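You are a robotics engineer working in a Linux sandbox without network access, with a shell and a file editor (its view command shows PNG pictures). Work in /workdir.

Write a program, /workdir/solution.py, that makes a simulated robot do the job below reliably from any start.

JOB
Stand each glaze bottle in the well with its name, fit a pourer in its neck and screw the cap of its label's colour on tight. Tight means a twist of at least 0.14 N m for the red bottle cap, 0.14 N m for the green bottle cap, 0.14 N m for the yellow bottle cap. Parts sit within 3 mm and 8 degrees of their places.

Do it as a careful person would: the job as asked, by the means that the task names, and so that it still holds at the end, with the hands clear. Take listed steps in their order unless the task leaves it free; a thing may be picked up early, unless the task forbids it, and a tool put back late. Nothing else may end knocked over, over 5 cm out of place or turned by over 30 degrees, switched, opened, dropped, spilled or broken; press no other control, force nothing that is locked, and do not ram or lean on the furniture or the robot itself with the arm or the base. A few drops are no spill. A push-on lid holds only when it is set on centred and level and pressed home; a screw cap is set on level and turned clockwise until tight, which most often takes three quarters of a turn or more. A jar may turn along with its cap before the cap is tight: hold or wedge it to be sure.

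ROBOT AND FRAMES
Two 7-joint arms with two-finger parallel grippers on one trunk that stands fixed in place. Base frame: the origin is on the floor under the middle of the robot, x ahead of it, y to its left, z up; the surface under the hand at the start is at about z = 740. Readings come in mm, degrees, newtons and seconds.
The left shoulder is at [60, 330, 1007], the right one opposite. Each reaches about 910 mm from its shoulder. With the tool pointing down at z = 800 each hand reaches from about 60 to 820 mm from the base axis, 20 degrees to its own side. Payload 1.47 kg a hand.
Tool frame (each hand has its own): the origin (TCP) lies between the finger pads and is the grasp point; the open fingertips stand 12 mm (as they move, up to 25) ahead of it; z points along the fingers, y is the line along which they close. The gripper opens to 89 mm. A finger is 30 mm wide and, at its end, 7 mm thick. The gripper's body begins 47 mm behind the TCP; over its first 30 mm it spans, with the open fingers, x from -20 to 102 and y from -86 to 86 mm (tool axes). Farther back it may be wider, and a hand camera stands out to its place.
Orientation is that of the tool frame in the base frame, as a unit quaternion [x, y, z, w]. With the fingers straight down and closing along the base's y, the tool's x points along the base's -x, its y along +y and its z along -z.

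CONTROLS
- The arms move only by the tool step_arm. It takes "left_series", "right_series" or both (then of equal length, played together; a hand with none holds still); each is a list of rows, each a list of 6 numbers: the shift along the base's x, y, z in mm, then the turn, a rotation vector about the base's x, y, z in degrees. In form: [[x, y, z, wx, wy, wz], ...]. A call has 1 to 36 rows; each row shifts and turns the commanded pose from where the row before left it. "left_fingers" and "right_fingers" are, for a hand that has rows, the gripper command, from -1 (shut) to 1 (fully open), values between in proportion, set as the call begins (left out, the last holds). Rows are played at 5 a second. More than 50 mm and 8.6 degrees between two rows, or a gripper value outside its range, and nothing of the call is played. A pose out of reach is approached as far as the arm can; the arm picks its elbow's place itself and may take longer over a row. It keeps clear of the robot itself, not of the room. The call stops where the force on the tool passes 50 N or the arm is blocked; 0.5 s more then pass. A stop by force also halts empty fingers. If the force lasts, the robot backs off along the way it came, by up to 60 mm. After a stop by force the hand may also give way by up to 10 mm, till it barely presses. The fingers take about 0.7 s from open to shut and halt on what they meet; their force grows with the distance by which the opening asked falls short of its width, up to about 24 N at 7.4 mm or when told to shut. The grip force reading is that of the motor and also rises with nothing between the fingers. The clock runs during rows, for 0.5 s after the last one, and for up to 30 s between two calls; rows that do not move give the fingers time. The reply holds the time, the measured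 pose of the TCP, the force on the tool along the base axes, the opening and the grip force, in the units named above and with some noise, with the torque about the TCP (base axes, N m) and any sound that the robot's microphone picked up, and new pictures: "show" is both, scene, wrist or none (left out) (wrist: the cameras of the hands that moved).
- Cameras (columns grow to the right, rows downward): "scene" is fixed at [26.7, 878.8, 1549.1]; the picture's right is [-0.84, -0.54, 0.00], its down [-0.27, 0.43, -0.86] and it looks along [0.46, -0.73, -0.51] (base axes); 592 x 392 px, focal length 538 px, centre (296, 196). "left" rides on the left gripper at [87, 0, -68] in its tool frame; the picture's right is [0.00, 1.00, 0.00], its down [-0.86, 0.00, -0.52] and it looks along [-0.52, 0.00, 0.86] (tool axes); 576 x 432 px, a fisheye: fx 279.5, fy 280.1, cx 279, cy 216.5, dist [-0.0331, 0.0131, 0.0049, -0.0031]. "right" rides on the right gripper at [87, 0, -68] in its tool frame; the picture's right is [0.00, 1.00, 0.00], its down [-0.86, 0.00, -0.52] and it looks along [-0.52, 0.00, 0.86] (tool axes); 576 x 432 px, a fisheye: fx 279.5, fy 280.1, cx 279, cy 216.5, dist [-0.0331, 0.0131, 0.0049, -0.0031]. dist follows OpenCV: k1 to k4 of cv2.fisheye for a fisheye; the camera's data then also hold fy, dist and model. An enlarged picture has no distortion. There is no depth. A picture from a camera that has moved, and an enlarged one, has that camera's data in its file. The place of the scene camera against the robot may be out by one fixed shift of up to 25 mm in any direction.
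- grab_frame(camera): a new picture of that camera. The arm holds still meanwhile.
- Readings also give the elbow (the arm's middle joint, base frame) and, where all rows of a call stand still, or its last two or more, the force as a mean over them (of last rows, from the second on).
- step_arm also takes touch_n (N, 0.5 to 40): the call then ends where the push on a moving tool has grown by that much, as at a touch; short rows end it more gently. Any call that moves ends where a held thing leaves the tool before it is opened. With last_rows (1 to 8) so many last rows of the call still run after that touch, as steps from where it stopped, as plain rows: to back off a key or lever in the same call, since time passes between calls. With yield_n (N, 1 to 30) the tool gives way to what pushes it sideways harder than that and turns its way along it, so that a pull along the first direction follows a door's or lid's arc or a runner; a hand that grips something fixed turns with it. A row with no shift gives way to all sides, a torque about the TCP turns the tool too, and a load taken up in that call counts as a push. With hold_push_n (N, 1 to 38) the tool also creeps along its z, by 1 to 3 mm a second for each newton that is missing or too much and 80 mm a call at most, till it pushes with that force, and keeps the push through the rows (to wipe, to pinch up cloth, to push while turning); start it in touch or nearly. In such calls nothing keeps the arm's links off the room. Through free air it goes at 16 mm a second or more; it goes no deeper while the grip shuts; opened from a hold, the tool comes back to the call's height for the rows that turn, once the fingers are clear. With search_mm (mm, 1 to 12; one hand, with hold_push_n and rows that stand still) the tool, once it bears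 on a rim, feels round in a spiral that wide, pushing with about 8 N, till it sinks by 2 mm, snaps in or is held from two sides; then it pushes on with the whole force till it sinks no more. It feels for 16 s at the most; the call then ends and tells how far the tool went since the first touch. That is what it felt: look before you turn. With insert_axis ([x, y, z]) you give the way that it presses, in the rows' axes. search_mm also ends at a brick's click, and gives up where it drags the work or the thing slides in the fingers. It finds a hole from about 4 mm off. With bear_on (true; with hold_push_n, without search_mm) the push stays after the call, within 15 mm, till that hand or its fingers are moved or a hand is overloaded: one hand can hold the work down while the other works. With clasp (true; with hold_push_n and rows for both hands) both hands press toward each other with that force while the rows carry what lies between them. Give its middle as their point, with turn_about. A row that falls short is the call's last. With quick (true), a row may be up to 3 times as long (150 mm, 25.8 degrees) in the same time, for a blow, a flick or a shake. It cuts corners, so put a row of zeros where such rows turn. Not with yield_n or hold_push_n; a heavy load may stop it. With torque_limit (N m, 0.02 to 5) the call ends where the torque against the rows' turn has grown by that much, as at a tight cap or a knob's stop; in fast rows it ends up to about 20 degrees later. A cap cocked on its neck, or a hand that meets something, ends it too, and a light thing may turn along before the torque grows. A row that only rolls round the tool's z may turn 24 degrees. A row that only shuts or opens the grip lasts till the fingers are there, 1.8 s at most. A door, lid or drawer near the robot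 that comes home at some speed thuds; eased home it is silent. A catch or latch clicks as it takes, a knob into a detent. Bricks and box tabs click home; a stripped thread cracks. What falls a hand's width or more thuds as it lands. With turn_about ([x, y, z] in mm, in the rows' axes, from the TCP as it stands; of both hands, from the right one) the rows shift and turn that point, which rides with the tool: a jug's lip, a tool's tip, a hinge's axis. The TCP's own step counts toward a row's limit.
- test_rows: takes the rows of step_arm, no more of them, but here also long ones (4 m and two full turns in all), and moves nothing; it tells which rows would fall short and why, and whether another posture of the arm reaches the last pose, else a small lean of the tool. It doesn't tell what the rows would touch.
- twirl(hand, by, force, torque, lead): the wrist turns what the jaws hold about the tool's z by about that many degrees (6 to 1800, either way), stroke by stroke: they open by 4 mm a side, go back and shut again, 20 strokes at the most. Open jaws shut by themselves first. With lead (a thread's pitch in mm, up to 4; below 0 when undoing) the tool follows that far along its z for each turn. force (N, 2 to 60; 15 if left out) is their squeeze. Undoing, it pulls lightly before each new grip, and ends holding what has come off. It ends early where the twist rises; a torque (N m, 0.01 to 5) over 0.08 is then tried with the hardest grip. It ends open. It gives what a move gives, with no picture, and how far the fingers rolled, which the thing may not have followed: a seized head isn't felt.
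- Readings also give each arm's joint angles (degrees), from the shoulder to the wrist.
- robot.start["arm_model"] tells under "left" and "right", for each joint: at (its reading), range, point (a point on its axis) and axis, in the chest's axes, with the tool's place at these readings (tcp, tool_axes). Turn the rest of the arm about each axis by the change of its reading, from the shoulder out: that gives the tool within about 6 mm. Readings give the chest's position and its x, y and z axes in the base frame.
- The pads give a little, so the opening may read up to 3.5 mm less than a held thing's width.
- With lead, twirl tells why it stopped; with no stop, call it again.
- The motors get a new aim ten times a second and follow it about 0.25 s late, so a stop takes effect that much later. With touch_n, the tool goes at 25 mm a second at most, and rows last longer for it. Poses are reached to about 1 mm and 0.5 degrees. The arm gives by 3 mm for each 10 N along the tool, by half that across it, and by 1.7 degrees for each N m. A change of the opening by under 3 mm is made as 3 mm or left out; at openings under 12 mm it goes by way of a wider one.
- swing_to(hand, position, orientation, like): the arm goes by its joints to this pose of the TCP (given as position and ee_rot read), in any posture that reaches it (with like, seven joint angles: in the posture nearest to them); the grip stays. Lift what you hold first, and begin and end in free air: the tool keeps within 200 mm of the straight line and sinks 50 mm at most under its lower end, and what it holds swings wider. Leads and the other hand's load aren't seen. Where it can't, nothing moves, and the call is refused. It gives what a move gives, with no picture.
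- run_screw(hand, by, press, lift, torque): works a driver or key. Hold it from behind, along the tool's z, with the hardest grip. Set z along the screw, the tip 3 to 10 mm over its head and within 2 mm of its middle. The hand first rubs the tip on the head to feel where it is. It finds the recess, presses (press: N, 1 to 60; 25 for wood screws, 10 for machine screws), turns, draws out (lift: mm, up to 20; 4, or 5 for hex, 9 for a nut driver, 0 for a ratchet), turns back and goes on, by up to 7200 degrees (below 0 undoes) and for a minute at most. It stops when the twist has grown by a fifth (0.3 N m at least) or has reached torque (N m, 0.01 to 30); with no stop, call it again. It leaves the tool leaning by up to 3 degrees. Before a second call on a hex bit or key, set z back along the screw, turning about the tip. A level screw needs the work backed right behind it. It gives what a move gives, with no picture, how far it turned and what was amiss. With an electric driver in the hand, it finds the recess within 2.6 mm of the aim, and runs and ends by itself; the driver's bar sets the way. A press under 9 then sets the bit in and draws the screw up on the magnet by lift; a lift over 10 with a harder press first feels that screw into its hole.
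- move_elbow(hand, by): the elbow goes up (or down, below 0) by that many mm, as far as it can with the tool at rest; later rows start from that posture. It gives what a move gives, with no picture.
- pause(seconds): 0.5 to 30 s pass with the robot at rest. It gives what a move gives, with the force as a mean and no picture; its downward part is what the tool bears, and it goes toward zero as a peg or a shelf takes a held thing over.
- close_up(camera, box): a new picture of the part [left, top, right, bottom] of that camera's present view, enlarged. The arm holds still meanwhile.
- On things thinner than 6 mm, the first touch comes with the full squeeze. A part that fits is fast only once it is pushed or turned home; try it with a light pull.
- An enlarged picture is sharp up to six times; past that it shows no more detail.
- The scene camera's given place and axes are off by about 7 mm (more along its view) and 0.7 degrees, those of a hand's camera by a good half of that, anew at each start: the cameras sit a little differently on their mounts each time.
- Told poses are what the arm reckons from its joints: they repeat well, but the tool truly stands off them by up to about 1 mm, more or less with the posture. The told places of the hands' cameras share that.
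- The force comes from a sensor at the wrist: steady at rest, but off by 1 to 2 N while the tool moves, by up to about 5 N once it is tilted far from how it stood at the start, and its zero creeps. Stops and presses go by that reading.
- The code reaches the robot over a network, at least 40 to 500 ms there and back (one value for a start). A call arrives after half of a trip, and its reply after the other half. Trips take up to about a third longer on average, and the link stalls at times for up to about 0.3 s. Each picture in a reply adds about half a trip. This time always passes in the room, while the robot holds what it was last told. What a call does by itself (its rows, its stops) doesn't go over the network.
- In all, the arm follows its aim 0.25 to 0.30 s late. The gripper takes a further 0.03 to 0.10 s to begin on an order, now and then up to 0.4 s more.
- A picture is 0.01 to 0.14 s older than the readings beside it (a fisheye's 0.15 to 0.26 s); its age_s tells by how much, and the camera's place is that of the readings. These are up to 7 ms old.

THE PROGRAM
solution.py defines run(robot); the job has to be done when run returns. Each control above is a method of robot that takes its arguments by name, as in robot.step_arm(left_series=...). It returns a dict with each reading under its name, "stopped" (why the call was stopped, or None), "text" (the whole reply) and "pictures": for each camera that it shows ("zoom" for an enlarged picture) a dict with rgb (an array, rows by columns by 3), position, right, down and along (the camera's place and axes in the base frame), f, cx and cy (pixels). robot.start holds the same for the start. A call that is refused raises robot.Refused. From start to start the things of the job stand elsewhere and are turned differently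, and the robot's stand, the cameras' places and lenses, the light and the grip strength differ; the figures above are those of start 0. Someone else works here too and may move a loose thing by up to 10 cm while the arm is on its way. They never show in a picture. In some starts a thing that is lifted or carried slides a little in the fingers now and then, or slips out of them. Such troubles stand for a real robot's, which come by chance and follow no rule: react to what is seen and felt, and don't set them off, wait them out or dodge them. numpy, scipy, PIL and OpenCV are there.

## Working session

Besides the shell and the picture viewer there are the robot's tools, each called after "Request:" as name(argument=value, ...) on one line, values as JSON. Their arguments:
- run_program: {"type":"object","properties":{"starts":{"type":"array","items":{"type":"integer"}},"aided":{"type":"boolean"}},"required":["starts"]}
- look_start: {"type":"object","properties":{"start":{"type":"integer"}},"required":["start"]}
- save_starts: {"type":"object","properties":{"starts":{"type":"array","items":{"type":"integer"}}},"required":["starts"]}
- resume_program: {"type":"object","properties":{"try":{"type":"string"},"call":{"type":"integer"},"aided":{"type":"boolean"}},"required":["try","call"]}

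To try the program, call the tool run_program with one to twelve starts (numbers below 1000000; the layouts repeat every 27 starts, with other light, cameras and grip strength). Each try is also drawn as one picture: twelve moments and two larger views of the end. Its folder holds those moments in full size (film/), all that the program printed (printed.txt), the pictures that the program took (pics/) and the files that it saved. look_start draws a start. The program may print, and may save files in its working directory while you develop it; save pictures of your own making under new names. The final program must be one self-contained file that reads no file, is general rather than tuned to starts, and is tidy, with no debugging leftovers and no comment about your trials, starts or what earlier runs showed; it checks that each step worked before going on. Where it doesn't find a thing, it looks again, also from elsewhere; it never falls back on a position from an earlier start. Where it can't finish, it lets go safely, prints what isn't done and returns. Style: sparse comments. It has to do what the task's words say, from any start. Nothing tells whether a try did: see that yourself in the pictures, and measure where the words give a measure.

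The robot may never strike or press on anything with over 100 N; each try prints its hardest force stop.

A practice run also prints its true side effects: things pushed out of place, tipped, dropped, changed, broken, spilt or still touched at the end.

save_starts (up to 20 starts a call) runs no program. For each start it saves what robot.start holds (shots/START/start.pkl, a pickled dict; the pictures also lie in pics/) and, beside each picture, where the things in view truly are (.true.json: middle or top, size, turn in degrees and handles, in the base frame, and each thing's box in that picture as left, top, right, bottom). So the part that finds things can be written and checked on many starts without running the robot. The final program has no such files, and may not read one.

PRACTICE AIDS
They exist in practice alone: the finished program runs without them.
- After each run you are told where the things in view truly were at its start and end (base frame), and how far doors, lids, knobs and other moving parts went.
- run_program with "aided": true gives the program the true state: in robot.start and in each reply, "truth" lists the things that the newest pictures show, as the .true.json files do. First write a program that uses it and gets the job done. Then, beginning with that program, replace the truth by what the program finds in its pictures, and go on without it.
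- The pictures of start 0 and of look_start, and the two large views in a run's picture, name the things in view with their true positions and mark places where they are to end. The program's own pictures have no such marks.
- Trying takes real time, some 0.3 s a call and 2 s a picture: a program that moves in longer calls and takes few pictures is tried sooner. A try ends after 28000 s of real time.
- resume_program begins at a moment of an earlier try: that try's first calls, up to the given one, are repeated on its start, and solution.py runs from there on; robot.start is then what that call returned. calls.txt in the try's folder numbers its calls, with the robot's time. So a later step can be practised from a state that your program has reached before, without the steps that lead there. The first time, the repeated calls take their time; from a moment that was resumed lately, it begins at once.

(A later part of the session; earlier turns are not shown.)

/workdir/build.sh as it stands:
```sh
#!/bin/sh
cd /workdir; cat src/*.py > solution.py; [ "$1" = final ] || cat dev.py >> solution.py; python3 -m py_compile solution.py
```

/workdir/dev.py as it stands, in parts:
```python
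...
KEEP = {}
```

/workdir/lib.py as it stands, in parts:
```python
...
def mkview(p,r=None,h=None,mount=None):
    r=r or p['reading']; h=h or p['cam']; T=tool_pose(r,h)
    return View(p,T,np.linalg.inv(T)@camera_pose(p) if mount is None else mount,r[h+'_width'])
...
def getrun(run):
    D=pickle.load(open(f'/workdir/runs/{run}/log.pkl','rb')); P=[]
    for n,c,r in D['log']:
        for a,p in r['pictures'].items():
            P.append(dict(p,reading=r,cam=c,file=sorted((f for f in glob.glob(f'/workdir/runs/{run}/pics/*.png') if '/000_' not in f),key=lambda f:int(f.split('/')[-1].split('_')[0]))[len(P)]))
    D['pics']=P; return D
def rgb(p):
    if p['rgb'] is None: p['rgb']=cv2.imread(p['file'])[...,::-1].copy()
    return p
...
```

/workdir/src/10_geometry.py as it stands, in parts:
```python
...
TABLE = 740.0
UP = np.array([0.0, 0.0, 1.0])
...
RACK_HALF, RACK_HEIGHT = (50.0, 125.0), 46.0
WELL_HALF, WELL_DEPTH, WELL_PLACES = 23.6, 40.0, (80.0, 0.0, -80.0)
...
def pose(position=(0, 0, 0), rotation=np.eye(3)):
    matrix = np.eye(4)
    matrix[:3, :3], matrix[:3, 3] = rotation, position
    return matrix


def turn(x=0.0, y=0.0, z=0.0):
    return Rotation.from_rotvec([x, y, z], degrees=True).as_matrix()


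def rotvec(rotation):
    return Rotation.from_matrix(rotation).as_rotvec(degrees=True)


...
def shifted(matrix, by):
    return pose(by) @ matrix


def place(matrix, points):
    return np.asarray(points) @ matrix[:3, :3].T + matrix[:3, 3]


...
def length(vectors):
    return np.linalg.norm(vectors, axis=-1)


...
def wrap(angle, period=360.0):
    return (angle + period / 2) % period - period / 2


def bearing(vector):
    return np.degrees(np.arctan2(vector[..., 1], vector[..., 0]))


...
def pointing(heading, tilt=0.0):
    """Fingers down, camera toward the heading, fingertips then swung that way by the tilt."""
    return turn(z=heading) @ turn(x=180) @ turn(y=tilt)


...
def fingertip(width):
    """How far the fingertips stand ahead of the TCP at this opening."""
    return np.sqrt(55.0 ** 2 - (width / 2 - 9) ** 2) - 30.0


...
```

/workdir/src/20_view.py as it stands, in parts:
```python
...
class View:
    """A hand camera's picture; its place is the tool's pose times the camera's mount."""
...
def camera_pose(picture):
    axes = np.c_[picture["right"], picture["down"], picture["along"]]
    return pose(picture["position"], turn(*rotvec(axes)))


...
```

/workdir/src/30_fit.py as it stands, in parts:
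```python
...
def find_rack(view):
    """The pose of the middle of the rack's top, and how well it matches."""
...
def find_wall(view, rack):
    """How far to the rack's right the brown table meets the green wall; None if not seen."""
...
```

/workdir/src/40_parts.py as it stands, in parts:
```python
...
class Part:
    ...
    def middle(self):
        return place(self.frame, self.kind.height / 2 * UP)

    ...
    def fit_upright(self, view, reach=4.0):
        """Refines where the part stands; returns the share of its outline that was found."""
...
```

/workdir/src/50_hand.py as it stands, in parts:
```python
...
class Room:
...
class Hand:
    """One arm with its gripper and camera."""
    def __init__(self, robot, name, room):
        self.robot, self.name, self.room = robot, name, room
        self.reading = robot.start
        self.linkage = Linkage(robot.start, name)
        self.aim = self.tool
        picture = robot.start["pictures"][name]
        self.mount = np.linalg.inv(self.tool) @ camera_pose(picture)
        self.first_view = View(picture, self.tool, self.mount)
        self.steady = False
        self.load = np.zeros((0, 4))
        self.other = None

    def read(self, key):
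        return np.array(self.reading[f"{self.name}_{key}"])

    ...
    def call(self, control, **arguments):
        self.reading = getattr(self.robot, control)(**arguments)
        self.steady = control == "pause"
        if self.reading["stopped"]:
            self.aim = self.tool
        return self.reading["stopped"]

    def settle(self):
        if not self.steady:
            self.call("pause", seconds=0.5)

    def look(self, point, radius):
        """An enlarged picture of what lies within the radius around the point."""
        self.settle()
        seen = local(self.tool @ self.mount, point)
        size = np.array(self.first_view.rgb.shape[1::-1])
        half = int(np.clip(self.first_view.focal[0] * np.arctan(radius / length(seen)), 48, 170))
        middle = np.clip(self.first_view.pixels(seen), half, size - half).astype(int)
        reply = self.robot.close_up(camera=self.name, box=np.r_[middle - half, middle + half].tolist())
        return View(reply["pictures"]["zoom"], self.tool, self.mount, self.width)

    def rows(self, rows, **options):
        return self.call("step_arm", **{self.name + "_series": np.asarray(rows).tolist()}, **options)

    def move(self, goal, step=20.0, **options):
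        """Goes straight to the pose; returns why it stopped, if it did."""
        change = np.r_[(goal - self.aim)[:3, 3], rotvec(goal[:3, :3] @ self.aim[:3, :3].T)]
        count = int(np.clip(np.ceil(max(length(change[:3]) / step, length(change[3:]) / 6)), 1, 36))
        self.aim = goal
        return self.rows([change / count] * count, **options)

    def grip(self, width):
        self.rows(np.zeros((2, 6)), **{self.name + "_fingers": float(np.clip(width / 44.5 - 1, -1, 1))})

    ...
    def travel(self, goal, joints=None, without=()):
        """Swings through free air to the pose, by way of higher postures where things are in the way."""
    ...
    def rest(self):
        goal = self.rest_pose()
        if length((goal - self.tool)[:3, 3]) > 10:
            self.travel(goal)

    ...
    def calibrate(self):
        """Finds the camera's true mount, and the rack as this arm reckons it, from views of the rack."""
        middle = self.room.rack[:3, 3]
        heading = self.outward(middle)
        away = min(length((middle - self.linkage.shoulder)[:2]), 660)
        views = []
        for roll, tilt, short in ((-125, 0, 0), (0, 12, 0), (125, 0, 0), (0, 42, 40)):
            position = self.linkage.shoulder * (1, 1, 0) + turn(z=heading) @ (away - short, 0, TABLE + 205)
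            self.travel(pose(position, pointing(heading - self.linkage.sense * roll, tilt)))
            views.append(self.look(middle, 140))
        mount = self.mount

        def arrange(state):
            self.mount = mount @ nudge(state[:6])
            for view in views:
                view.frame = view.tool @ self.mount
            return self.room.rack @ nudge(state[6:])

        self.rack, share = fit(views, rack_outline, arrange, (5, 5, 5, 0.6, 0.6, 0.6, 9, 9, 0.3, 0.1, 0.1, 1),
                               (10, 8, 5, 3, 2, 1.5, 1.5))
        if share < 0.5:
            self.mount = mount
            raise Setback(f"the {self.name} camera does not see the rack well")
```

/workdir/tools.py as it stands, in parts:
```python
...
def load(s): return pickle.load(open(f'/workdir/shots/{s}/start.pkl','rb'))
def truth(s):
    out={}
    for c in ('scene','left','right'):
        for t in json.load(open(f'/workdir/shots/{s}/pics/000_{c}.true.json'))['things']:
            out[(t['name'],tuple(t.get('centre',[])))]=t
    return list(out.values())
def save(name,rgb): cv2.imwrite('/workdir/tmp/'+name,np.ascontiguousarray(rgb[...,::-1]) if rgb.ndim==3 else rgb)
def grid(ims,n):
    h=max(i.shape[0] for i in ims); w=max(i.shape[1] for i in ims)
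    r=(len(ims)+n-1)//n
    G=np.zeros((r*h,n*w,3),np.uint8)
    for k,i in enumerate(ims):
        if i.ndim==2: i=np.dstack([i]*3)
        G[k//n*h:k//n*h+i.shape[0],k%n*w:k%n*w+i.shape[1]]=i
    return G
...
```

View /workdir/start0/pics/000_scene.png

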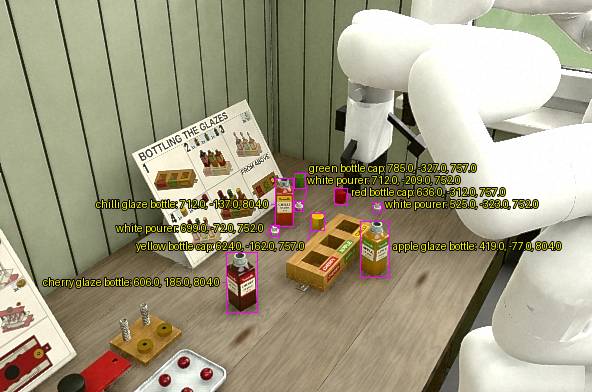

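View /workdir/start0/pics/000_right.png

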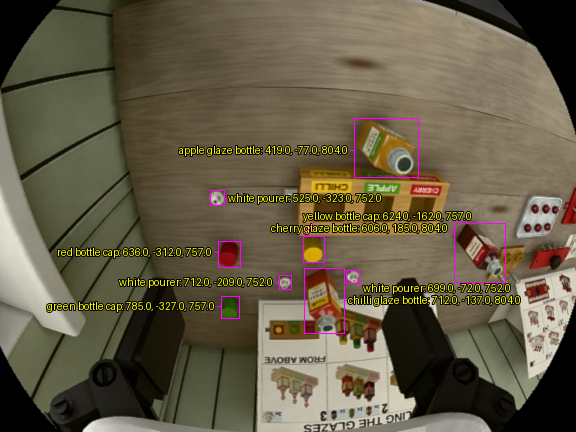

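```bash
cd /workdir && ls runs && python3 -c "
from tools import *
for t in truth(0): print(t)
" && python3 -c "
from tools import *
for s in range(27):
    T=truth(s); r=[t for t in T if 'rack' in t['name']][0]['centre']
    print(s,r[:2],' | '.join(t['name'].replace(' bottle cap','C').replace(' glaze bottle','B').replace('pourer','P')+' %d,%d'%tuple(t['centre'][:2]) for t in sorted(T,key=lambda t:t['name'][::-1]) if t['name'].endswith(('bottle','cap','pourer'))))
"
```

```text
003_start23
004_start0
005_start0
006_start0
007_start0
008_start0
008_start22
009_start1
009_start12
009_start16
009_start20
009_start23
009_start4
009_start7
009_start9
{'name': 'cherry glaze bottle', 'centre': [606.0, 185.0, 804.0], 'size': [46.0, 46.0, 128.0], 'yaw': -16.0, 'tilt': 0, 'foot_top_z': [740.0, 868.0], 'box': [454, 223, 505, 282]}
{'name': 'white pourer', 'centre': [699.0, -72.0, 752.0], 'size': [24.0, 24.0, 24.0], 'yaw': -61.0, 'tilt': 0, 'foot_top_z': [740.0, 764.0], 'box': [346, 270, 359, 283]}
{'name': 'apple glaze bottle', 'centre': [419.0, -77.0, 804.0], 'size': [46.0, 46.0, 128.0], 'yaw': 162.0, 'tilt': 0, 'foot_top_z': [740.0, 868.0], 'box': [354, 118, 418, 177]}
{'name': 'white pourer', 'centre': [712.0, -209.0, 752.0], 'size': [24.0, 24.0, 24.0], 'yaw': -163.0, 'tilt': 0, 'foot_top_z': [740.0, 764.0], 'box': [279, 275, 291, 289]}
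{'name': 'chilli glaze bottle', 'centre': [712.0, -137.0, 804.0], 'size': [46.0, 46.0, 128.0], 'yaw': -55.0, 'tilt': 0, 'foot_top_z': [740.0, 868.0], 'box': [304, 268, 344, 333]}
{'name': 'white pourer', 'centre': [525.0, -323.0, 752.0], 'size': [24.0, 24.0, 24.0], 'yaw': 59.0, 'tilt': 0, 'foot_top_z': [740.0, 764.0], 'box': [210, 190, 224, 205]}
{'name': 'red bottle cap', 'centre': [636.0, -312.0, 757.0], 'size': [34.0, 34.0, 35.0], 'yaw': -153.0, 'tilt': 0, 'foot_top_z': [740.0, 775.0], 'box': [218, 241, 240, 267]}
{'name': 'green bottle cap', 'centre': [785.0, -327.0, 757.0], 'size': [34.0, 34.0, 35.0], 'yaw': 59.0, 'tilt': 0, 'foot_top_z': [740.0, 775.0], 'box': [221, 296, 239, 318]}
{'name': 'yellow bottle cap', 'centre': [624.0, -162.0, 757.0], 'size': [34.0, 34.0, 35.0], 'yaw': 22.0, 'tilt': 0, 'foot_top_z': [740.0, 775.0], 'box': [303, 236, 324, 262]}Traceback (most recent call last):
  File "<string>", line 4, in <module>
    T=truth(s); r=[t for t in T if 'rack' in t['name']][0]['centre']
                  ~~~~~~~~~~~~~~~~~~~~~~~~~~~~~~~~~~~~~^^^
IndexError: list index out of range
```

```bash
cd /workdir && python3 -c "
from lib import *
for s in range(27):
    T=truth(s); S=load(s); v=mkview(S['pictures']['right'],S,'right'); r=find_rack(v)[0][:2,3]
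    print(s,r.round().astype(int),' '.join(t['name'].replace(' bottle cap','C').replace(' glaze bottle','B').replace('white pourer','P')+':%d,%d'%tuple(t['centre'][:2]) for t in sorted(T,key=lambda t:t['name'][::-1]) if t['name'].endswith(('bottle','cap','pourer'))))
"; cat runs/008_start0/printed.txt; head -c 3000 runs/008_start0/trace.txt
```

```text
0 [527 -65] appleB:419,-77 chilliB:712,-137 cherryB:606,185 redC:636,-312 greenC:785,-327 yellowC:624,-162 P:699,-72 P:712,-209 P:525,-323
1 [ 529 -167] appleB:664,18 chilliB:561,83 cherryB:400,39 redC:685,-385 greenC:543,-492 yellowC:612,-407 P:469,-361 P:698,-164 P:618,-351
2 [ 576 -164] appleB:621,26 chilliB:631,117 cherryB:779,61 redC:614,-368 greenC:694,-355 yellowC:652,-95 P:795,-503 P:748,-481 P:726,-167
3 [ 525 -118] appleB:688,41 chilliB:550,114 cherryB:358,9 redC:715,-114 greenC:692,-423 yellowC:647,-149 P:401,-107 P:646,-268 P:617,-341
4 [570 -65] appleB:719,33 chilliB:711,-77 cherryB:740,162 redC:719,-182 greenC:844,-394 yellowC:492,-304 P:782,-242 P:421,-155 P:638,-179
5 [ 572 -118] appleB:495,-13 chilliB:600,215 cherryB:608,86 redC:452,-360 greenC:388,-146 yellowC:475,-150 P:422,-220 P:688,-87 P:612,-370
6 [567 -68] appleB:690,163 chilliB:505,97 cherryB:631,251 redC:751,-185 greenC:713,-107 yellowC:681,-41 P:707,-281 P:482,-89 P:656,-392
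7 [571 -66] appleB:690,78 chilliB:786,31 cherryB:575,153 redC:661,-277 greenC:572,-342 yellowC:703,-82 P:719,-156 P:455,-169 P:784,-247
8 [ 577 -165] appleB:772,26 chilliB:452,-169 cherryB:652,33 redC:719,-241 greenC:669,-119 yellowC:646,-472 P:881,-469 P:545,-407 P:676,-174
9 [ 575 -120] appleB:694,-24 chilliB:667,192 cherryB:501,160 redC:516,-255 greenC:681,-173 yellowC:701,-357 P:688,-451 P:750,-155 P:543,-376
10 [581 -65] appleB:478,166 chilliB:718,41 cherryB:582,192 redC:725,-297 greenC:743,-427 yellowC:810,-391 P:473,-125 P:673,-20 P:699,-240
11 [ 524 -212] appleB:549,53 chilliB:612,-65 cherryB:693,-259 redC:409,-314 greenC:563,-466 yellowC:498,-474 P:615,-187 P:730,-583 P:664,-405
12 [578 -67] appleB:690,-28 chilliB:731,-108 cherryB:610,184 redC:667,-172 greenC:813,-319 yellowC:631,-266 P:715,54 P:789,-134 P:689,-397
13 [ 519 -165] appleB:618,30 chilliB:611,177 cherryB:412,72 redC:655,-361 greenC:391,-202 yellowC:662,-174 P:777,-506 P:616,-454 P:503,-388
14 [ 525 -112] appleB:640,-117 chilliB:478,181 cherryB:663,109 redC:407,-366 greenC:348,-160 yellowC:651,-196 P:717,31 P:441,-163 P:568,-419
15 [ 619 -117] appleB:498,33 chilliB:549,114 cherryB:757,-78 redC:691,-314 greenC:796,-303 yellowC:538,-309 P:662,51 P:518,-254 P:538,-115
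16 [582 -74] appleB:647,185 chilliB:567,220 cherryB:744,220 redC:749,31 greenC:637,-415 yellowC:700,-230 P:678,-316 P:678,-85 P:773,-208
17 [521 -69] appleB:667,-11 chilliB:392,167 cherryB:669,187 redC:634,-191 greenC:519,-340 yellowC:694,-211 P:594,-68 P:625,-279 P:639,-431
18 [523 -65] appleB:622,67 chilliB:569,290 cherryB:695,224 redC:595,-225 greenC:680,-269 yellowC:386,-356 P:578,-385 P:640,-6 P:686,-367
19 [ 629 -169] appleB:601,157 chilliB:669,45 cherryB:799,-34 redC:729,-117 greenC:762,-234 yellowC:762,-472 P:526,-174 P:494,-407 P:870,-498
20 [579 -68] appleB:627,244 chilliB:758,55 cherryB:674,123 redC:683,-54 greenC:420,-210 yellowC:587,-278 P:916,-290 P:671,-246 P:559,-444
21 [ 624 -115] appleB:563,121 chilliB:683,40 cherryB:785,157 redC:521,-368 greenC:723,-97 yellowC:637,-435 P:525,-165 P:780,-69 P:666,-331
22 [ 675 -251] appleB:727,-354 chilliB:720,147 cherryB:563,-74 redC:570,-368 greenC:850,-375 yellowC:639,-467 P:586,-277 P:806,-155 P:769,-296
23 [ 570 -216] appleB:778,-291 chilliB:616,25 cherryB:706,-158 redC:543,-452 greenC:557,-529 yellowC:843,-575 P:629,-396 P:684,-52 P:653,-271
24 [576 -70] appleB:672,218 chilliB:682,152 cherryB:530,155 redC:457,-229 greenC:583,-254 yellowC:691,-85 P:726,-304 P:765,2 P:726,-170
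25 [582 -66] appleB:660,195 chilliB:678,-137 cherryB:468,189 redC:688,-331 greenC:666,-237 yellowC:767,-37 P:631,-314 P:676,-70 P:489,-248
26 [573 -67] appleB:681,92 chilliB:773,176 cherryB:700,-44 redC:768,-340 greenC:855,-426 yellowC:721,-123 P:765,-194 P:560,-260 P:570,-413
left [ 87.87   0.03 -67.66] [0.27 0.2  0.13] [524.45 -65.14 788.34] [ 0.04  0.04 -0.26]
right [ 87.19  -1.6  -64.04] [ 0.33 -0.17 -0.27] [523.4  -65.74 788.12] [0.01 0.02 0.02]
1 swing_to l {} 3.6 [358.7, 304.1, 1080.0] F [0.1, -0.2, 0.2] M [0.03, 0.02, 0.0] w 88.8 q [6, -35, -1, 130, 0, 85, 0] 
2 swing_to r {} 5.8 [406.8, -220.1, 1219.6] F [0.1, -0.3, 0.1] M [0.04, 0.0, 0.01] w 88.8 q [19, -15, -1, 90, 0, 105, -162] 
3 swing_to r {} 9.8 [359.4, -304.1, 1080.1] F [0.1, 0.0, 0.7] M [0.0, 0.01, 0.02] w 88.8 q [4, -34, 0, 129, 0, 86, 0] 
4 swing_to l {} 13.0 [525.0, -66.7, 944.7] F [0.1, -0.2, 0.1] M [0.02, 0.02, 0.0] w 88.8 q [38, 29, 3, 81, -1, 70, -124] 
5 pause l {} 14.0 [525.0, -66.1, 945.2] F [-0.2, -0.2, 0.3] M [0.02, -0.01, 0.0] w 88.8 q [38, 29, 3, 82, -1, 70, -124] 
6 close_up {'camera': 'left', 'box': [129, 20, 425, 316]}
7 swing_to l {} 17.3 [525.1, -65.8, 945.0] F [-0.3, 0.0, 0.0] M [0.0, -0.05, 0.02] w 88.8 q [41, 19, 0, 99, 0, 49, 0] 
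8 pause l {} 18.4 [525.2, -65.9, 945.1] F [-0.1, 0.0, 0.0] M [0.0, -0.02, 0.02] w 88.8 q [41, 19, 0, 99, 0, 49, 0] 
9 close_up {'camera': 'left', 'box': [136, 61, 420, 345]}
10 swing_to l {} 21.7 [525.6, -65.5, 944.9] F [0.1, -0.2, 0.6] M [0.03, 0.01, -0.01] w 88.8 q [41, 29, -1, 82, 1, 70, 125] 
11 pause l {} 22.8 [525.3, -65.3, 945.1] F [-0.1, 0.0, 0.4] M [0.01, -0.02, -0.01] w 88.8 q [41, 29, -1, 82, 1, 70, 125] 
12 close_up {'camera': 'left', 'box': [130, 19, 426, 315]}
13 swing_to l {} 26.1 [495.0, -39.1, 945.0] F [-0.4, -0.2, -0.1] M [0.03, -0.11, 0.11] w 88.8 q [32, 4, 7, 137, -8, -4, 7] 
14 pause l {} 27.1 [494.6, -39.6, 944.9] F [-0.3, -0.1, 0.1] M [0.01, -0.07, 0.08] w 88.8 q [32, 4, 7, 137, -8, -3, 7] 
15 close_up {'camera': 'left', 'box': [141, 111, 413, 383]}
16 swing_to l {} 29.0 [429.9, 152.6, 1107.2] F [0.0, -0.3, 0.0] M [0.04, -0.03, 0.06] w 88.8 q [25, -37, 0, 139, 0, 47, -1] 
17 pause l {} 30.1 [429.2, 152.0, 1107.1] F [0.0, -0.1, 0.0] M [0.01, -0.03, 0.04] w 88.8 q [25, -37, 0, 139, 0, 47, -1] 
18 close_up {'camera': 'left', 'box': [124, 63, 432, 371]}
19 swing_to l {} 32.0 [667.3, 164.9, 1106.6] F [-0.3, -0.2, 0.2] M [0.01, -0.06, 0.06] w 88.8 q [19, 7, -4, 98, 1, 44, 0] 
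20 pause l {} 33.0 [667.0, 164.7, 1106.7] F [0.0, -0.1, 0.1] M [0.01, -0.04, 0.04] w 88.8 q [19, 7, -4, 98, 1, 44, 0] 
21 close_up {'camera': 'left', 'box': [123, 63, 431, 371]}
22 swing_to l {} 35.5 [359.7, 303.6, 1079.5] F [-0.1, 0.0, -0.1] M [0.0, 0.0, 0.0] w 88.8 q [5, -34, 0, 129, 0, 85, 0] 
23 swing_to r {} 38.7 [525.2, -65.4, 945.3] F [-0.1, 0.0, 0.2] M [0.0, -0.01, 0.01] w 88.8 q [28, 14, 1, 104, 0, 63, -125] 
24 pause r {} 39.8 [525.5, -65.5, 945.0] F [0.0, 0.4, 0.3] M [-0.06, -0.01, 0.01] w 88.8 q [28, 14, 1, 104, 0, 63, -125] 
25 close_up {'camera': 'right', 'box': [132, 21, 426, 315]}
26 swing_to r {} 43.0 [525.2, -65.6, 945.1] F [-0.1, 0.6, 0.5] M [-0.11, 0.0, 0.0] w 88.8 q [36, 6, -6, 118, 1, 44, -1] 
27 pause r {} 44.1 [525.3, -65.3, 945.2] F [-0.1, 0.5, 0.2] M [-0.08, -0.01, 0.0] w 88.8 q [36, 6, -6, 118, 1, 44, -1] 
28 close_up {'camera': 'right', 'box': [137, 61, 421, 345]}
29 swing_to r {} 47.4 [525.2, -65.2, 944.8] F [0.2, 0.3, 0.0] M [-0.03, 0.01, 0.0] w 88.8 q [30, 14
```

```bash
cd /workdir && python3 - <<'E'
import re
s=open('src/50_hand.py').read()
s=s.replace('''        self.mount = np.linalg.inv(self.tool) @ camera_pose(picture)
''','''        self.mount = self.told_mount = np.linalg.inv(self.tool) @ camera_pose(picture)
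''')
s=s.replace('''        return View(reply["pictures"]["zoom"], self.tool, self.mount, self.width)
''','''        picture = reply["pictures"]["zoom"]
        # The camera's axes are told to more places than the tool's quaternion.
        tool = pose(self.tool[:3, 3], camera_pose(picture)[:3, :3] @ self.told_mount[:3, :3].T)
        return View(picture, tool, self.mount, self.width)
''')
s=s.replace('''        for roll, tilt, short in ((-125, 0, 0), (0, 12, 0), (125, 0, 0), (0, 42, 40)):
            position = self.linkage.shoulder * (1, 1, 0) + turn(z=heading) @ (away - short, 0, TABLE + 205)
''','''        for roll, tilt, short, aside in ((-125, 0, 0, 0), (0, 5, 0, -70), (0, 42, 40, 0), (0, 12, 0, 70), (125, 0, 0, 0)):
            position = self.linkage.shoulder * (1, 1, 0) + turn(z=heading) @ (away - short, aside, TABLE + 205)
''')
open('src/50_hand.py','w').write(s)
E
cp src/90_main.py tmp/main_survey.py
cat > src/90_main.py <<'E'


def run(robot):
    room = Room()
    left, right = hands = [Hand(robot, name, room) for name in ("left", "right")]
    left.other, right.other = right, left
    rack, share = find_rack(right.first_view)
    room.wall = find_wall(right.first_view, rack)
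    room.rack = pose((*rack[:2, 3], TABLE + RACK_HEIGHT), turn(z=bearing(rack[:3, 0])))
    for t in robot.start['truth']:
        for kind in (BOTTLE, POURER, CAP):
            if t['name'].endswith(kind.name):
                col = {'che': 'red', 'app': 'green', 'chi': 'yellow', 'red': 'red', 'gre': 'green', 'yel': 'yellow'}.get(t['name'][:3])
                room.parts.append(Part(kind, col, pose((*t['centre'][:2], TABLE), turn(z=t['yaw']))))
    left.rest()
    right.rest()
    h = right
    h.calibrate()
    KEEP[h.name] = (h.mount, h.rack)
    print(h.mount[:3, 3], h.rack[:3, 3], rotvec(h.rack[:3, :3]))
    def near(kind, xy): return min((p for p in room.parts if p.kind is kind), key=lambda p: length(p.middle[:2] - xy))
    def servo(goal):
        for i in range(2):
            h.settle()
            e = goal[:3, 3] - h.tool[:3, 3]
            h.move(shifted(h.aim, e))
        h.settle()
    well = place(h.rack, (0, 0, 0))
    b = near(BOTTLE, (419, -77))
    R = pointing(wrap(bearing(b.frame[:3, 0]), 90))
    g = pose(b.frame[:3, 3] + (70 + fingertip(46)) * UP, R)
    h.travel(shifted(g, (0, 0, 90)))
    v = h.look(b.middle + 30 * UP, 60)
    print('bottle', b.fit_upright(v), b.frame[:3, 3], bearing(b.frame[:3, 0]))
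    R = pointing(wrap(bearing(b.frame[:3, 0]), 90))
    g = pose(b.frame[:3, 3] + (70 + fingertip(46)) * UP, R)
    h.grip(66)
    h.move(g, touch_n=8)
    h.grip(0)
    h.look(b.middle + 30 * UP, 80)
    h.move(shifted(g, (0, 0, 80)))
    h.look(h.tool[:3, 3], 80)
    top = pose(well + (70 + fingertip(46) + 6) * UP, pointing(0))
    h.move(shifted(top, (0, 0, 20)))
    h.move(top)
    servo(top)
    h.look(h.tool[:3, 3], 200)
    h.move(shifted(top, (0, 0, -55)), 4, touch_n=6)
    h.settle()
    h.grip(66)
    h.move(shifted(top, (0, 0, 60)))
    h.look(well + 70 * UP, 60)
    b.frame = pose(well - WELL_DEPTH * UP)
    p = near(POURER, (525, -323))
    g = pose(p.frame[:3, 3] + (13.5 + fingertip(12)) * UP, pointing(0))
    h.grip(34)
    h.travel(shifted(g, (0, 0, 45)))
    v = h.look(p.middle, 30)
    print('pourer', p.fit_upright(v), p.frame[:3, 3])
    g = pose(p.frame[:3, 3] + (13.5 + fingertip(12)) * UP, pointing(0))
    h.move(g, touch_n=8)
    servo(g)
    h.grip(0)
    h.look(p.middle, 30)
    h.move(shifted(g, (0, 0, 170)))
    h.look(p.middle + 170 * UP, 30)
    top = pose(b.frame[:3, 3] + (128 + 13.5 + fingertip(12) + 6) * UP, pointing(0))
    h.move(shifted(top, (0, 0, 20)))
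    h.move(top)
    servo(top)
    h.look(b.frame[:3, 3] + 135 * UP, 30)
    h.move(shifted(top, (0, 0, -20)), 2, touch_n=4)
    h.settle()
    h.look(b.frame[:3, 3] + 135 * UP, 30)
    for f in (5, 10, 15, 20, 25, 30):
        h.rows(np.zeros((6, 6)), hold_push_n=f)
        h.look(b.frame[:3, 3] + 135 * UP, 30)
    h.aim = h.tool
    h.grip(34)
    h.move(shifted(top, (0, 0, 30)))
    h.look(b.frame[:3, 3] + 135 * UP, 30)
    c = near(CAP, (636, -312))
    g = pose(c.frame[:3, 3] + (12 + fingertip(34)) * UP, pointing(0))
    h.grip(52)
    h.travel(shifted(g, (0, 0, 50)))
    v = h.look(c.middle, 35)
    print('cap', c.fit_upright(v), c.frame[:3, 3])
    g = pose(c.frame[:3, 3] + (12 + fingertip(34)) * UP, pointing(0))
    h.move(g, touch_n=8)
    servo(g)
    h.grip(0)
    h.look(c.middle, 35)
    h.move(shifted(g, (0, 0, 180)))
    h.look(c.middle + 180 * UP, 35)
    top = pose(b.frame[:3, 3] + (128 + 16 + 12 + fingertip(34) + 6) * UP, pointing(0))
    h.move(shifted(top, (0, 0, 20)))
    h.move(top)
    servo(top)
    h.look(b.frame[:3, 3] + 145 * UP, 40)
    h.move(shifted(top, (0, 0, -45)), 2, touch_n=4)
    h.look(b.frame[:3, 3] + 135 * UP, 40)
    h.call("twirl", hand="right", by=720, force=15, torque=0.2, lead=3)
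    print(h.reading['text'])
    h.look(b.frame[:3, 3] + 135 * UP, 40)
    h.aim = h.tool
    h.grip(60)
    h.move(shifted(h.aim, (0, 0, 60)))
    h.look(b.frame[:3, 3] + 135 * UP, 40)
E
./build.sh
```

```text
(no output)
```

Request:
run_program(starts=[0], aided=true)

```text
start 0: the program ran to its end; ended at 197 s after 127 calls; force stops 0; side effects: none; picture: runs/010_start0/film.png
truly, at the start (base frame, mm): cherry glaze bottle middle [606.0, 185.0, 804.0], turned -16.0 degrees; white pourer middle [699.0, -72.0, 752.0], turned -61.0 degrees; apple glaze bottle middle [419.0, -77.0, 804.0], turned 162.0 degrees; white pourer middle [712.0, -209.0, 752.0], turned -163.0 degrees; chilli glaze bottle middle [712.0, -137.0, 804.0], turned -55.0 degrees; white pourer middle [525.0, -323.0, 752.0], turned 59.0 degrees; red bottle cap middle [636.0, -312.0, 757.0], turned -153.0 degrees; green bottle cap middle [785.0, -327.0, 757.0], turned 59.0 degrees; yellow bottle cap middle [624.0, -162.0, 757.0], turned 22.0 degrees
truly, at the end (base frame, mm): cherry glaze bottle middle [606.0, 185.0, 804.0], turned -16.0 degrees; white pourer middle [699.0, -72.0, 752.0], turned -61.0 degrees; apple glaze bottle middle [525.0, -65.0, 816.0], turned 178.0 degrees; white pourer middle [712.0, -209.0, 752.0], turned -163.0 degrees; chilli glaze bottle middle [712.0, -137.0, 804.0], turned -55.0 degrees; white pourer middle [525.0, -65.0, 883.0], turned 61.0 degrees; red bottle cap middle [525.0, -65.0, 886.0], turned -153.0 degrees; green bottle cap middle [785.0, -327.0, 757.0], turned 59.0 degrees; yellow bottle cap middle [624.0, -162.0, 757.0], turned 22.0 degrees; bottling leaflet middle [872.0, -53.0, 873.0], turned -90.0 degrees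; ripe cherry middle [533.0, 388.0, 754.0], turned -115.0 degrees; ripe cherry middle [533.0, 441.0, 754.0], turned 178.0 degrees; ripe cherry middle [587.0, 390.0, 754.0], turned 44.0 degrees; ripe cherry middle [534.0, 493.0, 754.0], turned 111.0 degrees; shallow cherry dish middle [560.0, 440.0, 746.0], turned -90.0 degrees; ripe cherry middle [587.0, 439.0, 754.0], turned -23.0 degrees
[ 86.53  -3.18 -61.87] [523.98 -65.69 785.64] [-0.1  -0.03  0.23]
bottle 0.864406779661017 [418.64 -77.47 739.97] 162.70161636736282
pourer 1.0 [ 523.78 -323.28  740.  ]
cap 1.0 [ 635.19 -312.42  739.97]
clock: 192.8
left_position: [358.8, 304.0, 1080.0]
left_ee_rot: [0.999, -0.045, 0.001, 0.002]
left_wrist_force: [0.1, 0.0, 0.6]
left_mean force: [0.05, 0.0, 0.67]
left_moment: [0.0, 0.01, -0.01]
left_width: 88.8
left_grasp_force: 0.1
left_joint angles: [5.1, -34.8, -0.2, 129.5, 0.1, 85.2, -0.3]
left_elbow: [-64.1, 341.0, 1277.9]
right_position: [523.4, -64.8, 906.1]
right_ee_rot: [1.0, -0.001, 0.001, 0.002]
right_wrist_force: [0.2, 0.1, 0.5]
right_mean force: [0.51, 0.22, 0.42]
right_moment: [-0.02, 0.02, 0.0]
right_width: 50.5
right_grasp_force: 0.1
right_joint angles: [20.5, 15.8, 10.3, 107.6, -3.6, 56.9, 32.4]
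right_elbow: [177.8, -276.1, 1274.9]
chest position: [0.1, 0.1, 1007.1]
chest axes: [[1.0, 0.0, 0.0], [0.0, 1.0, 0.0], [0.0, 0.0, 1.0]]
fingers rolled: 720.0
strokes: 6
```

```bash
cd /workdir && tail -n +19 runs/010_start0/trace.txt | grep -v close_up | cut -c1-230 | sed 's/ q \[[^]]*\]//' ; python3 -c "
from lib import *
D=getrun('010_start0'); P=D['pics'][5:]
print(len(P))
save('a.png',grid([cv2.resize(rgb(p)['rgb'],(288,288),interpolation=cv2.INTER_AREA) for p in P],6))"
```

```text
19 swing_to r {} 30.9 [418.6, -77.0, 923.4] F [0.2, -0.1, 0.2] M [0.02, 0.01, 0.0] w 88.8 
20 pause r {} 32.0 [418.9, -77.2, 923.4] F [-0.1, -0.1, 0.1] M [0.01, -0.03, 0.0] w 88.8 
22 step_arm r {'right_fingers': 0.4831460674157304} 33.3 [418.9, -77.2, 923.4] F [0.2, 0.0, 0.0] M [0.01, 0.02, 0.0] w 66.0 
23 step_arm r {'touch_n': 8} 37.4 [418.7, -77.2, 833.4] F [0.0, 0.0, 0.3] M [0.0, -0.01, 0.01] w 66.0 
24 step_arm r {'right_fingers': -1.0} 39.1 [418.6, -77.4, 833.2] F [-0.2, -0.2, 0.4] M [0.02, -0.05, 0.02] w 46.0 
25 pause r {} 40.2 [418.6, -77.4, 833.2] F [-0.1, 0.0, 0.4] M [0.01, -0.03, 0.01] w 46.0 
27 step_arm r {} 41.6 [417.9, -78.3, 913.0] F [-0.2, 0.0, -2.9] M [-0.01, -0.04, 0.0] w 46.0 
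28 pause r {} 42.7 [418.2, -77.9, 913.0] F [0.0, -0.2, -2.8] M [0.03, -0.01, 0.0] w 46.0 
30 step_arm r {} 44.5 [524.5, -65.7, 904.6] F [-0.1, 0.5, -3.1] M [-0.07, -0.02, 0.0] w 46.0 
31 step_arm r {} 45.3 [524.5, -65.4, 884.5] F [-0.2, 0.1, -3.2] M [-0.01, -0.04, 0.01] w 46.0 
32 pause r {} 46.4 [524.1, -65.6, 884.2] F [-0.2, 0.1, -3.4] M [0.0, -0.04, 0.01] w 46.0 
33 step_arm r {} 47.1 [524.3, -65.3, 885.5] F [-0.3, 0.3, -3.1] M [-0.05, -0.04, 0.0] w 46.0 
34 pause r {} 48.2 [524.2, -65.3, 885.3] F [-0.3, 0.6, -3.1] M [-0.09, -0.05, 0.0] w 46.0 
35 step_arm r {} 49.0 [523.4, -66.1, 885.2] F [0.1, 0.2, -3.3] M [-0.03, 0.02, 0.01] w 46.0 
36 pause r {} 50.0 [523.5, -66.1, 885.2] F [-0.2, 0.0, -3.1] M [0.0, -0.02, 0.01] w 46.0 
38 step_arm r {'touch_n': 6} 53.2 [524.2, -65.7, 845.3] F [0.1, 0.4, -2.4] M [-0.04, 0.04, 0.01] w 46.0 stopped in row 13 (right hand): the force on the tool changed by as much as was asked; the comma
39 pause r {} 54.3 [523.5, -66.1, 845.3] F [-0.1, 1.4, -3.0] M [0.03, -0.07, 0.04] w 46.0 
40 step_arm r {'right_fingers': 0.4831460674157304} 55.8 [523.5, -66.2, 845.4] F [-0.5, 0.1, 0.1] M [-0.02, -0.08, 0.0] w 65.5 
41 step_arm r {} 57.4 [523.7, -66.0, 944.3] F [0.3, 0.2, 0.1] M [-0.01, 0.04, 0.0] w 65.5 
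42 pause r {} 58.5 [523.9, -65.8, 944.5] F [0.2, 0.1, 0.1] M [0.0, 0.03, 0.0] w 65.5 
44 step_arm r {'right_fingers': -0.2359550561797753} 59.9 [523.9, -65.9, 944.5] F [0.1, 0.2, 0.0] M [-0.01, 0.01, 0.0] w 33.5 
45 swing_to r {} 61.4 [524.8, -323.4, 823.4] F [-0.2, 0.4, 0.4] M [-0.05, -0.03, 0.0] w 33.5 
46 pause r {} 62.5 [524.8, -323.1, 823.4] F [-0.1, 0.0, 0.4] M [0.01, -0.01, 0.0] w 33.5 
48 step_arm r {'touch_n': 8} 64.9 [524.1, -323.2, 778.2] F [0.1, 0.0, 0.0] M [0.0, 0.02, 0.0] w 33.5 
49 pause r {} 66.0 [524.2, -323.2, 778.6] F [0.0, 0.1, -0.1] M [0.0, 0.0, 0.0] w 33.5 
50 step_arm r {} 66.8 [523.6, -323.8, 778.3] F [0.1, 0.1, 0.0] M [-0.01, 0.02, 0.0] w 33.5 
51 pause r {} 67.8 [523.6, -323.7, 778.2] F [0.1, 0.1, 0.1] M [0.0, 0.02, 0.01] w 33.5 
52 step_arm r {} 68.7 [523.6, -323.7, 778.3] F [0.0, 0.2, 0.1] M [-0.01, 0.01, 0.0] w 33.5 
53 pause r {} 69.8 [523.6, -323.7, 778.3] F [0.2, -0.1, 0.2] M [0.01, 0.04, 0.01] w 33.5 
54 step_arm r {'right_fingers': -1.0} 71.1 [524.2, -323.2, 778.4] F [0.3, 0.0, 0.2] M [0.0, 0.04, 0.01] w 12.5 
55 pause r {} 72.2 [524.2, -323.2, 778.4] F [0.2, 0.1, 0.2] M [-0.01, 0.03, 0.0] w 12.5 
57 step_arm r {} 74.7 [523.1, -323.0, 948.2] F [0.3, 0.1, 0.2] M [-0.02, 0.05, 0.01] w 12.5 
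58 pause r {} 75.8 [523.3, -322.9, 948.3] F [0.1, 0.1, 0.1] M [-0.02, 0.02, 0.0] w 12.5 
60 step_arm r {} 79.0 [523.4, -65.3, 938.2] F [0.1, 0.3, 0.3] M [-0.04, -0.01, 0.01] w 12.5 
61 step_arm r {} 79.8 [523.2, -65.3, 918.9] F [0.5, 0.3, 0.3] M [-0.04, 0.06, 0.01] w 12.5 
62 pause r {} 80.8 [523.5, -65.5, 918.3] F [0.2, 0.0, 0.1] M [0.0, 0.02, 0.0] w 12.5 
63 step_arm r {} 81.6 [523.5, -65.5, 918.3] F [0.1, -0.1, 0.3] M [0.02, 0.01, 0.0] w 12.5 
64 pause r {} 82.7 [523.5, -65.5, 918.3] F [0.0, -0.1, 0.2] M [0.02, -0.01, 0.0] w 12.5 
65 step_arm r {} 83.5 [524.9, -66.0, 917.6] F [0.6, -0.2, -0.1] M [0.03, 0.08, 0.01] w 12.5 
66 pause r {} 84.5 [524.6, -66.3, 918.0] F [0.2, 0.0, 0.2] M [-0.02, 0.01, 0.01] w 12.5 
68 step_arm r {'touch_n': 4} 86.4 [524.2, -66.1, 909.0] F [0.1, 0.1, 0.7] M [-0.01, 0.04, 0.01] w 12.5 stopped in row 6 (right hand): the force on the tool changed by as much as was asked; the comma
69 pause r {} 87.4 [524.2, -66.1, 909.0] F [-0.1, -0.1, 0.6] M [0.01, 0.02, 0.01] w 12.5 
71 step_arm r {'hold_push_n': 5} 89.3 [524.6, -66.0, 909.1] F [-1.2, -1.0, 5.2] M [-0.05, 0.1, 0.01] w 12.5 
72 pause r {} 90.3 [524.6, -66.0, 909.1] F [-1.1, -1.1, 5.3] M [-0.03, 0.09, 0.0] w 12.5 
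74 step_arm r {'hold_push_n': 10} 92.2 [525.7, -65.5, 909.3] F [-1.3, -1.8, 10.3] M [-0.06, 0.07, -0.01] w 12.5 
75 pause r {} 93.2 [525.4, -65.9, 909.2] F [-1.2, -1.4, 10.2] M [-0.01, 0.09, 0.0] w 12.5 
77 step_arm r {'hold_push_n': 15} 95.1 [526.0, -65.4, 909.3] F [-2.0, -2.1, 14.7] M [-0.11, 0.07, 0.0] w 12.5 
78 pause r {} 96.1 [526.0, -65.4, 909.3] F [-1.9, -2.3, 15.1] M [-0.07, 0.07, 0.0] w 12.5 
80 step_arm r {'hold_push_n': 20} 98.0 [527.1, -64.9, 909.2] F [-2.8, -2.8, 20.3] M [-0.11, 0.11, 0.01] w 12.5 
81 pause r {} 99.0 [527.0, -65.0, 909.2] F [-3.2, -3.0, 20.3] M [-0.1, 0.06, 0.01] w 12.5 
83 step_arm r {'hold_push_n': 25} 100.9 [527.3, -64.5, 908.7] F [-5.1, -4.1, 25.1] M [-0.22, 0.17, 0.02] w 12.8 
84 pause r {} 102.0 [527.3, -64.3, 908.7] F [-5.1, -4.2, 25.1] M [-0.18, 0.16, 0.02] w 12.8 
86 step_arm r {'hold_push_n': 30} 103.8 [527.4, -64.3, 908.6] F [-6.4, -5.1, 30.7] M [-0.22, 0.25, 0.02] w 12.8 
87 pause r {} 104.9 [527.5, -64.5, 908.6] F [-6.6, -4.1, 29.5] M [-0.18, 0.22, 0.01] w 12.8 
89 step_arm r {'right_fingers': -0.2359550561797753} 106.6 [528.1, -64.0, 908.6] F [-0.1, 0.2, 0.5] M [-0.03, -0.01, 0.01] w 33.5 
90 step_arm r {} 107.6 [519.9, -67.4, 927.2] F [0.2, 0.0, 0.3] M [-0.01, 0.03, 0.0] w 33.5 
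91 pause r {} 108.6 [520.3, -67.3, 927.4] F [0.0, -0.3, 0.3] M [0.04, -0.01, 0.0] w 33.5 
93 step_arm r {'right_fingers': 0.1685393258426966} 109.9 [520.3, -67.3, 927.4] F [0.1, -0.1, 0.3] M [0.02, 0.01, 0.0] w 51.5 
94 swing_to r {} 111.8 [331.8, -203.2, 866.7] F [0.2, 0.1, 0.3] M [-0.01, 0.02, 0.0] w 51.5 
95 swing_to r {} 113.8 [636.7, -312.7, 826.4] F [0.3, -0.2, 0.0] M [0.03, 0.04, 0.0] w 51.5 
96 pause r {} 114.9 [636.2, -312.3, 826.4] F [0.1, 0.0, 0.3] M [0.0, 0.01, 0.0] w 51.5 
98 step_arm r {'touch_n': 8} 117.5 [635.1, -312.2, 776.2] F [0.2, 0.1, 0.7] M [-0.01, 0.02, 0.01] w 51.5 
99 pause r {} 118.6 [635.0, -312.2, 776.5] F [-0.2, 0.2, 0.4] M [-0.03, -0.03, 0.01] w 51.5 
100 step_arm r {} 119.4 [635.0, -312.2, 776.4] F [-0.1, 0.0, 0.2] M [0.0, -0.01, 0.01] w 51.5 
101 pause r {} 120.4 [635.0, -312.2, 776.5] F [-0.3, 0.1, 0.5] M [-0.01, -0.05, 0.01] w 51.5 
102 step_arm r {} 121.2 [635.6, -313.0, 776.5] F [0.1, 0.0, 0.5] M [0.01, 0.01, 0.0] w 51.5 
103 pause r {} 122.3 [635.6, -312.9, 776.5] F [0.1, 0.1, 0.7] M [-0.01, 0.01, 0.0] w 51.5 
104 step_arm r {'right_fingers': -1.0} 124.2 [635.6, -312.8, 776.5] F [0.2, 0.1, 0.2] M [-0.01, 0.02, 0.01] w 33.5 
105 pause r {} 125.2 [635.6, -312.8, 776.5] F [0.2, 0.3, 0.1] M [-0.05, 0.03, 0.01] w 33.5 
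107 step_arm r {} 127.9 [634.9, -312.5, 956.2] F [0.0, 0.0, 0.1] M [0.0, 0.01, 0.0] w 33.5 
108 pause r {} 129.0 [635.2, -312.5, 956.3] F [0.0, 0.3, 0.4] M [-0.04, 0.0, 0.01] w 33.5 
110 step_arm r {} 132.4 [525.1, -66.5, 952.3] F [0.3, 0.0, 0.1] M [0.0, 0.05, 0.0] w 33.5 
111 step_arm r {} 133.2 [524.8, -66.3, 932.4] F [0.0, 0.1, 0.0] M [-0.03, -0.02, 0.01] w 33.5 
112 pause r {} 134.2 [524.7, -66.4, 932.2] F [0.2, 0.3, 0.0] M [-0.04, 0.02, 0.01] w 33.5 
113 step_arm r {} 135.0 [524.1, -65.5, 932.0] F [0.3, 0.2, 0.1] M [-0.03, 0.03, 0.0] w 33.5 
114 pause r {} 136.1 [524.2, -65.6, 932.0] F [0.1, 0.3, 0.2] M [-0.05, 0.0, 0.0] w 33.5 
115 step_arm r {} 136.9 [524.2, -65.6, 932.0] F [0.1, 0.2, 0.2] M [-0.03, 0.0, 0.0] w 33.5 
116 pause r {} 137.9 [524.2, -65.6, 932.0] F [-0.1, 0.0, 0.1] M [-0.01, -0.02, 0.0] w 33.5 
118 step_arm r {'touch_n': 4} 141.3 [524.2, -65.7, 911.0] F [0.1, 0.5, 0.5] M [-0.15, 0.0, 0.0] w 33.5 stopped in row 14 (right hand): the force on the tool changed by as much as was asked; the comm
119 pause r {} 142.3 [524.2, -65.6, 911.0] F [0.2, 0.5, 0.4] M [-0.17, 0.02, 0.0] w 33.5 
121 twirl r {'by': 720, 'force': 15, 'torque': 0.2, 'lead': 3} 192.8 [523.4, -64.8, 906.1] F [0.2, 0.1, 0.5] M [-0.02, 0.02, 0.0] w 50.5 fingers rolled: 720.0 strokes: 6
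122 pause r {} 193.8 [523.4, -64.8, 906.1] F [0.5, 0.2, 0.5] M [-0.02, 0.07, 0.01] w 50.5 
124 step_arm r {'right_fingers': 0.348314606741573} 195.1 [523.4, -64.8, 906.1] F [0.5, 0.3, 0.9] M [-0.05, 0.08, 0.01] w 59.5 
125 step_arm r {} 196.2 [523.3, -64.8, 965.7] F [1.0, 0.2, 0.2] M [-0.04, 0.14, -0.01] w 59.5 
126 pause r {} 197.3 [523.3, -64.8, 965.5] F [0.7, 0.0, -0.1] M [0.0, 0.09, -0.01] w 59.5 
24
```

View /workdir/tmp/a.png

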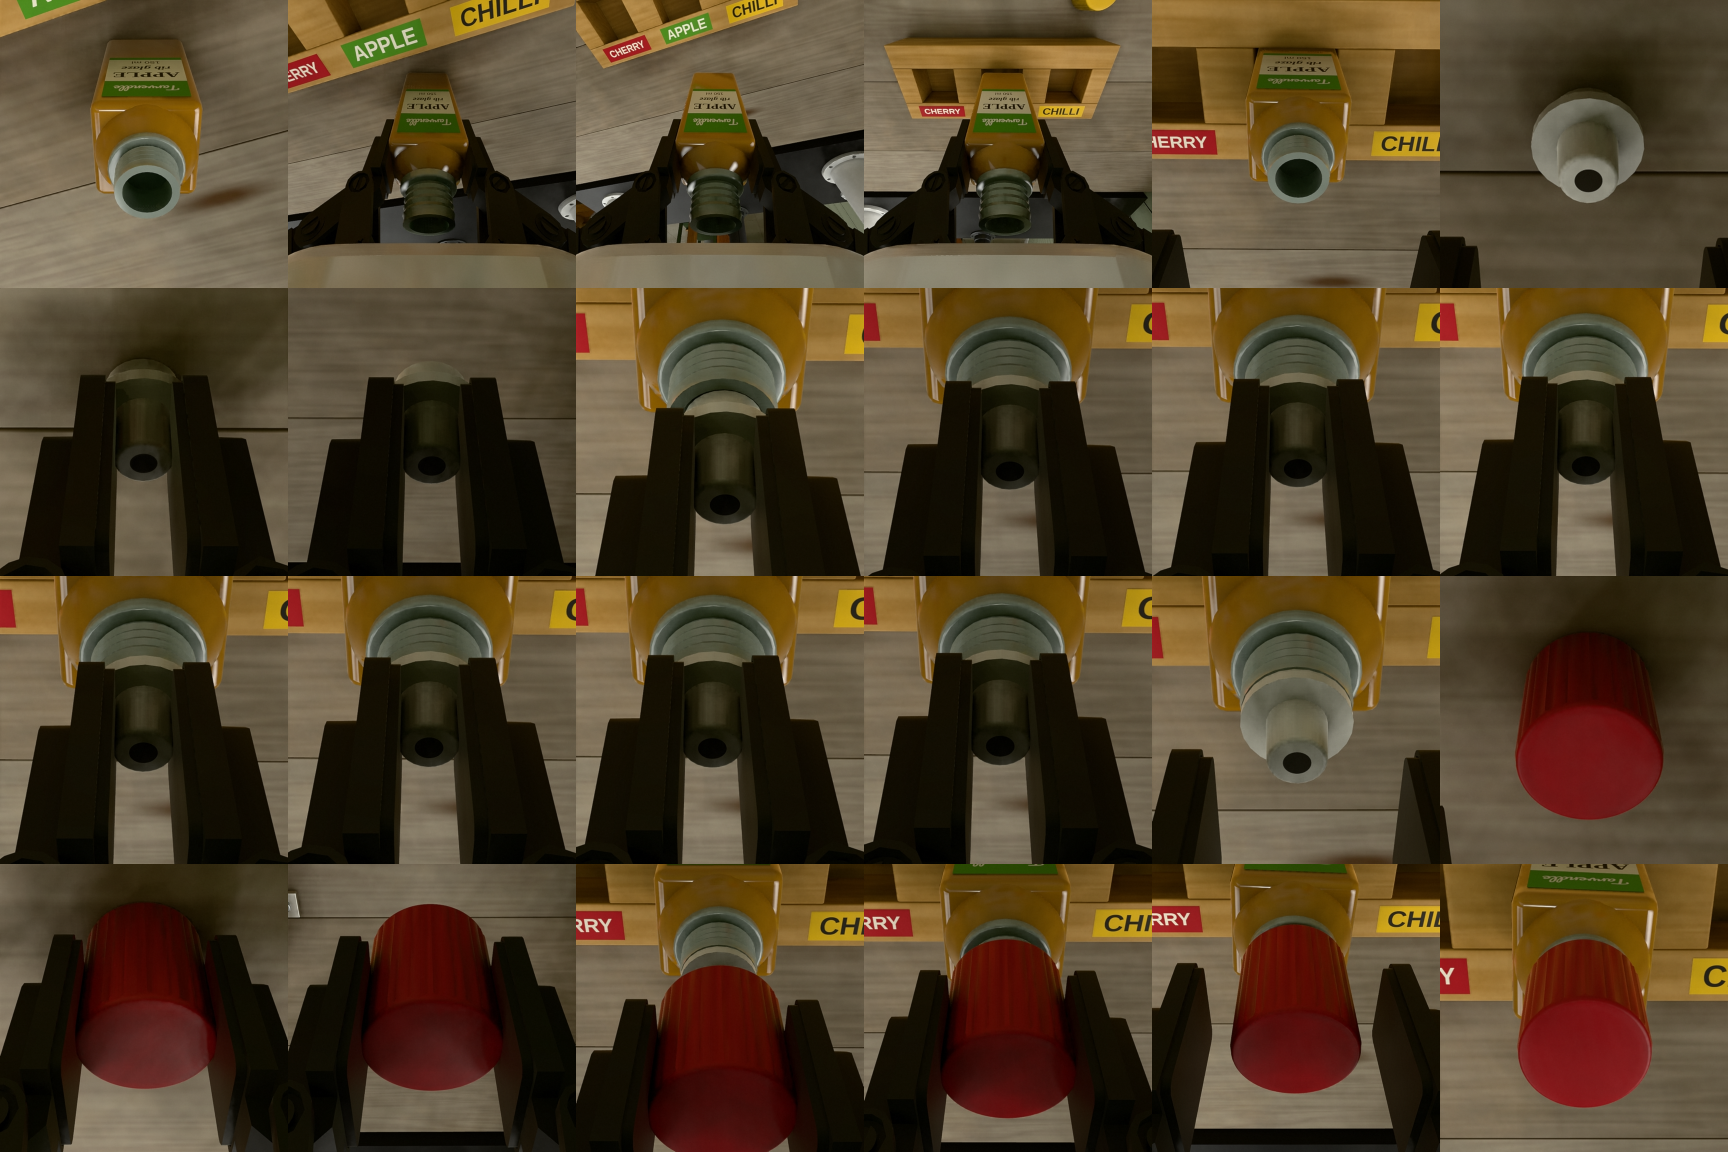

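```bash
cd /workdir && cp src/90_main.py tmp/main_exp1.py && cat > src/90_main.py <<'E'


def run(robot):
    for i in range(4):
        r = robot.twirl(hand="right", by=360, force=15, torque=0.2, lead=3)
        print(r['stopped'], '|', r['text'].split('clock')[0], r['text'].split('chest axes')[-1], [k for k in r if 'left' not in k and 'right' not in k])
E
./build.sh
```

```text
(no output)
```

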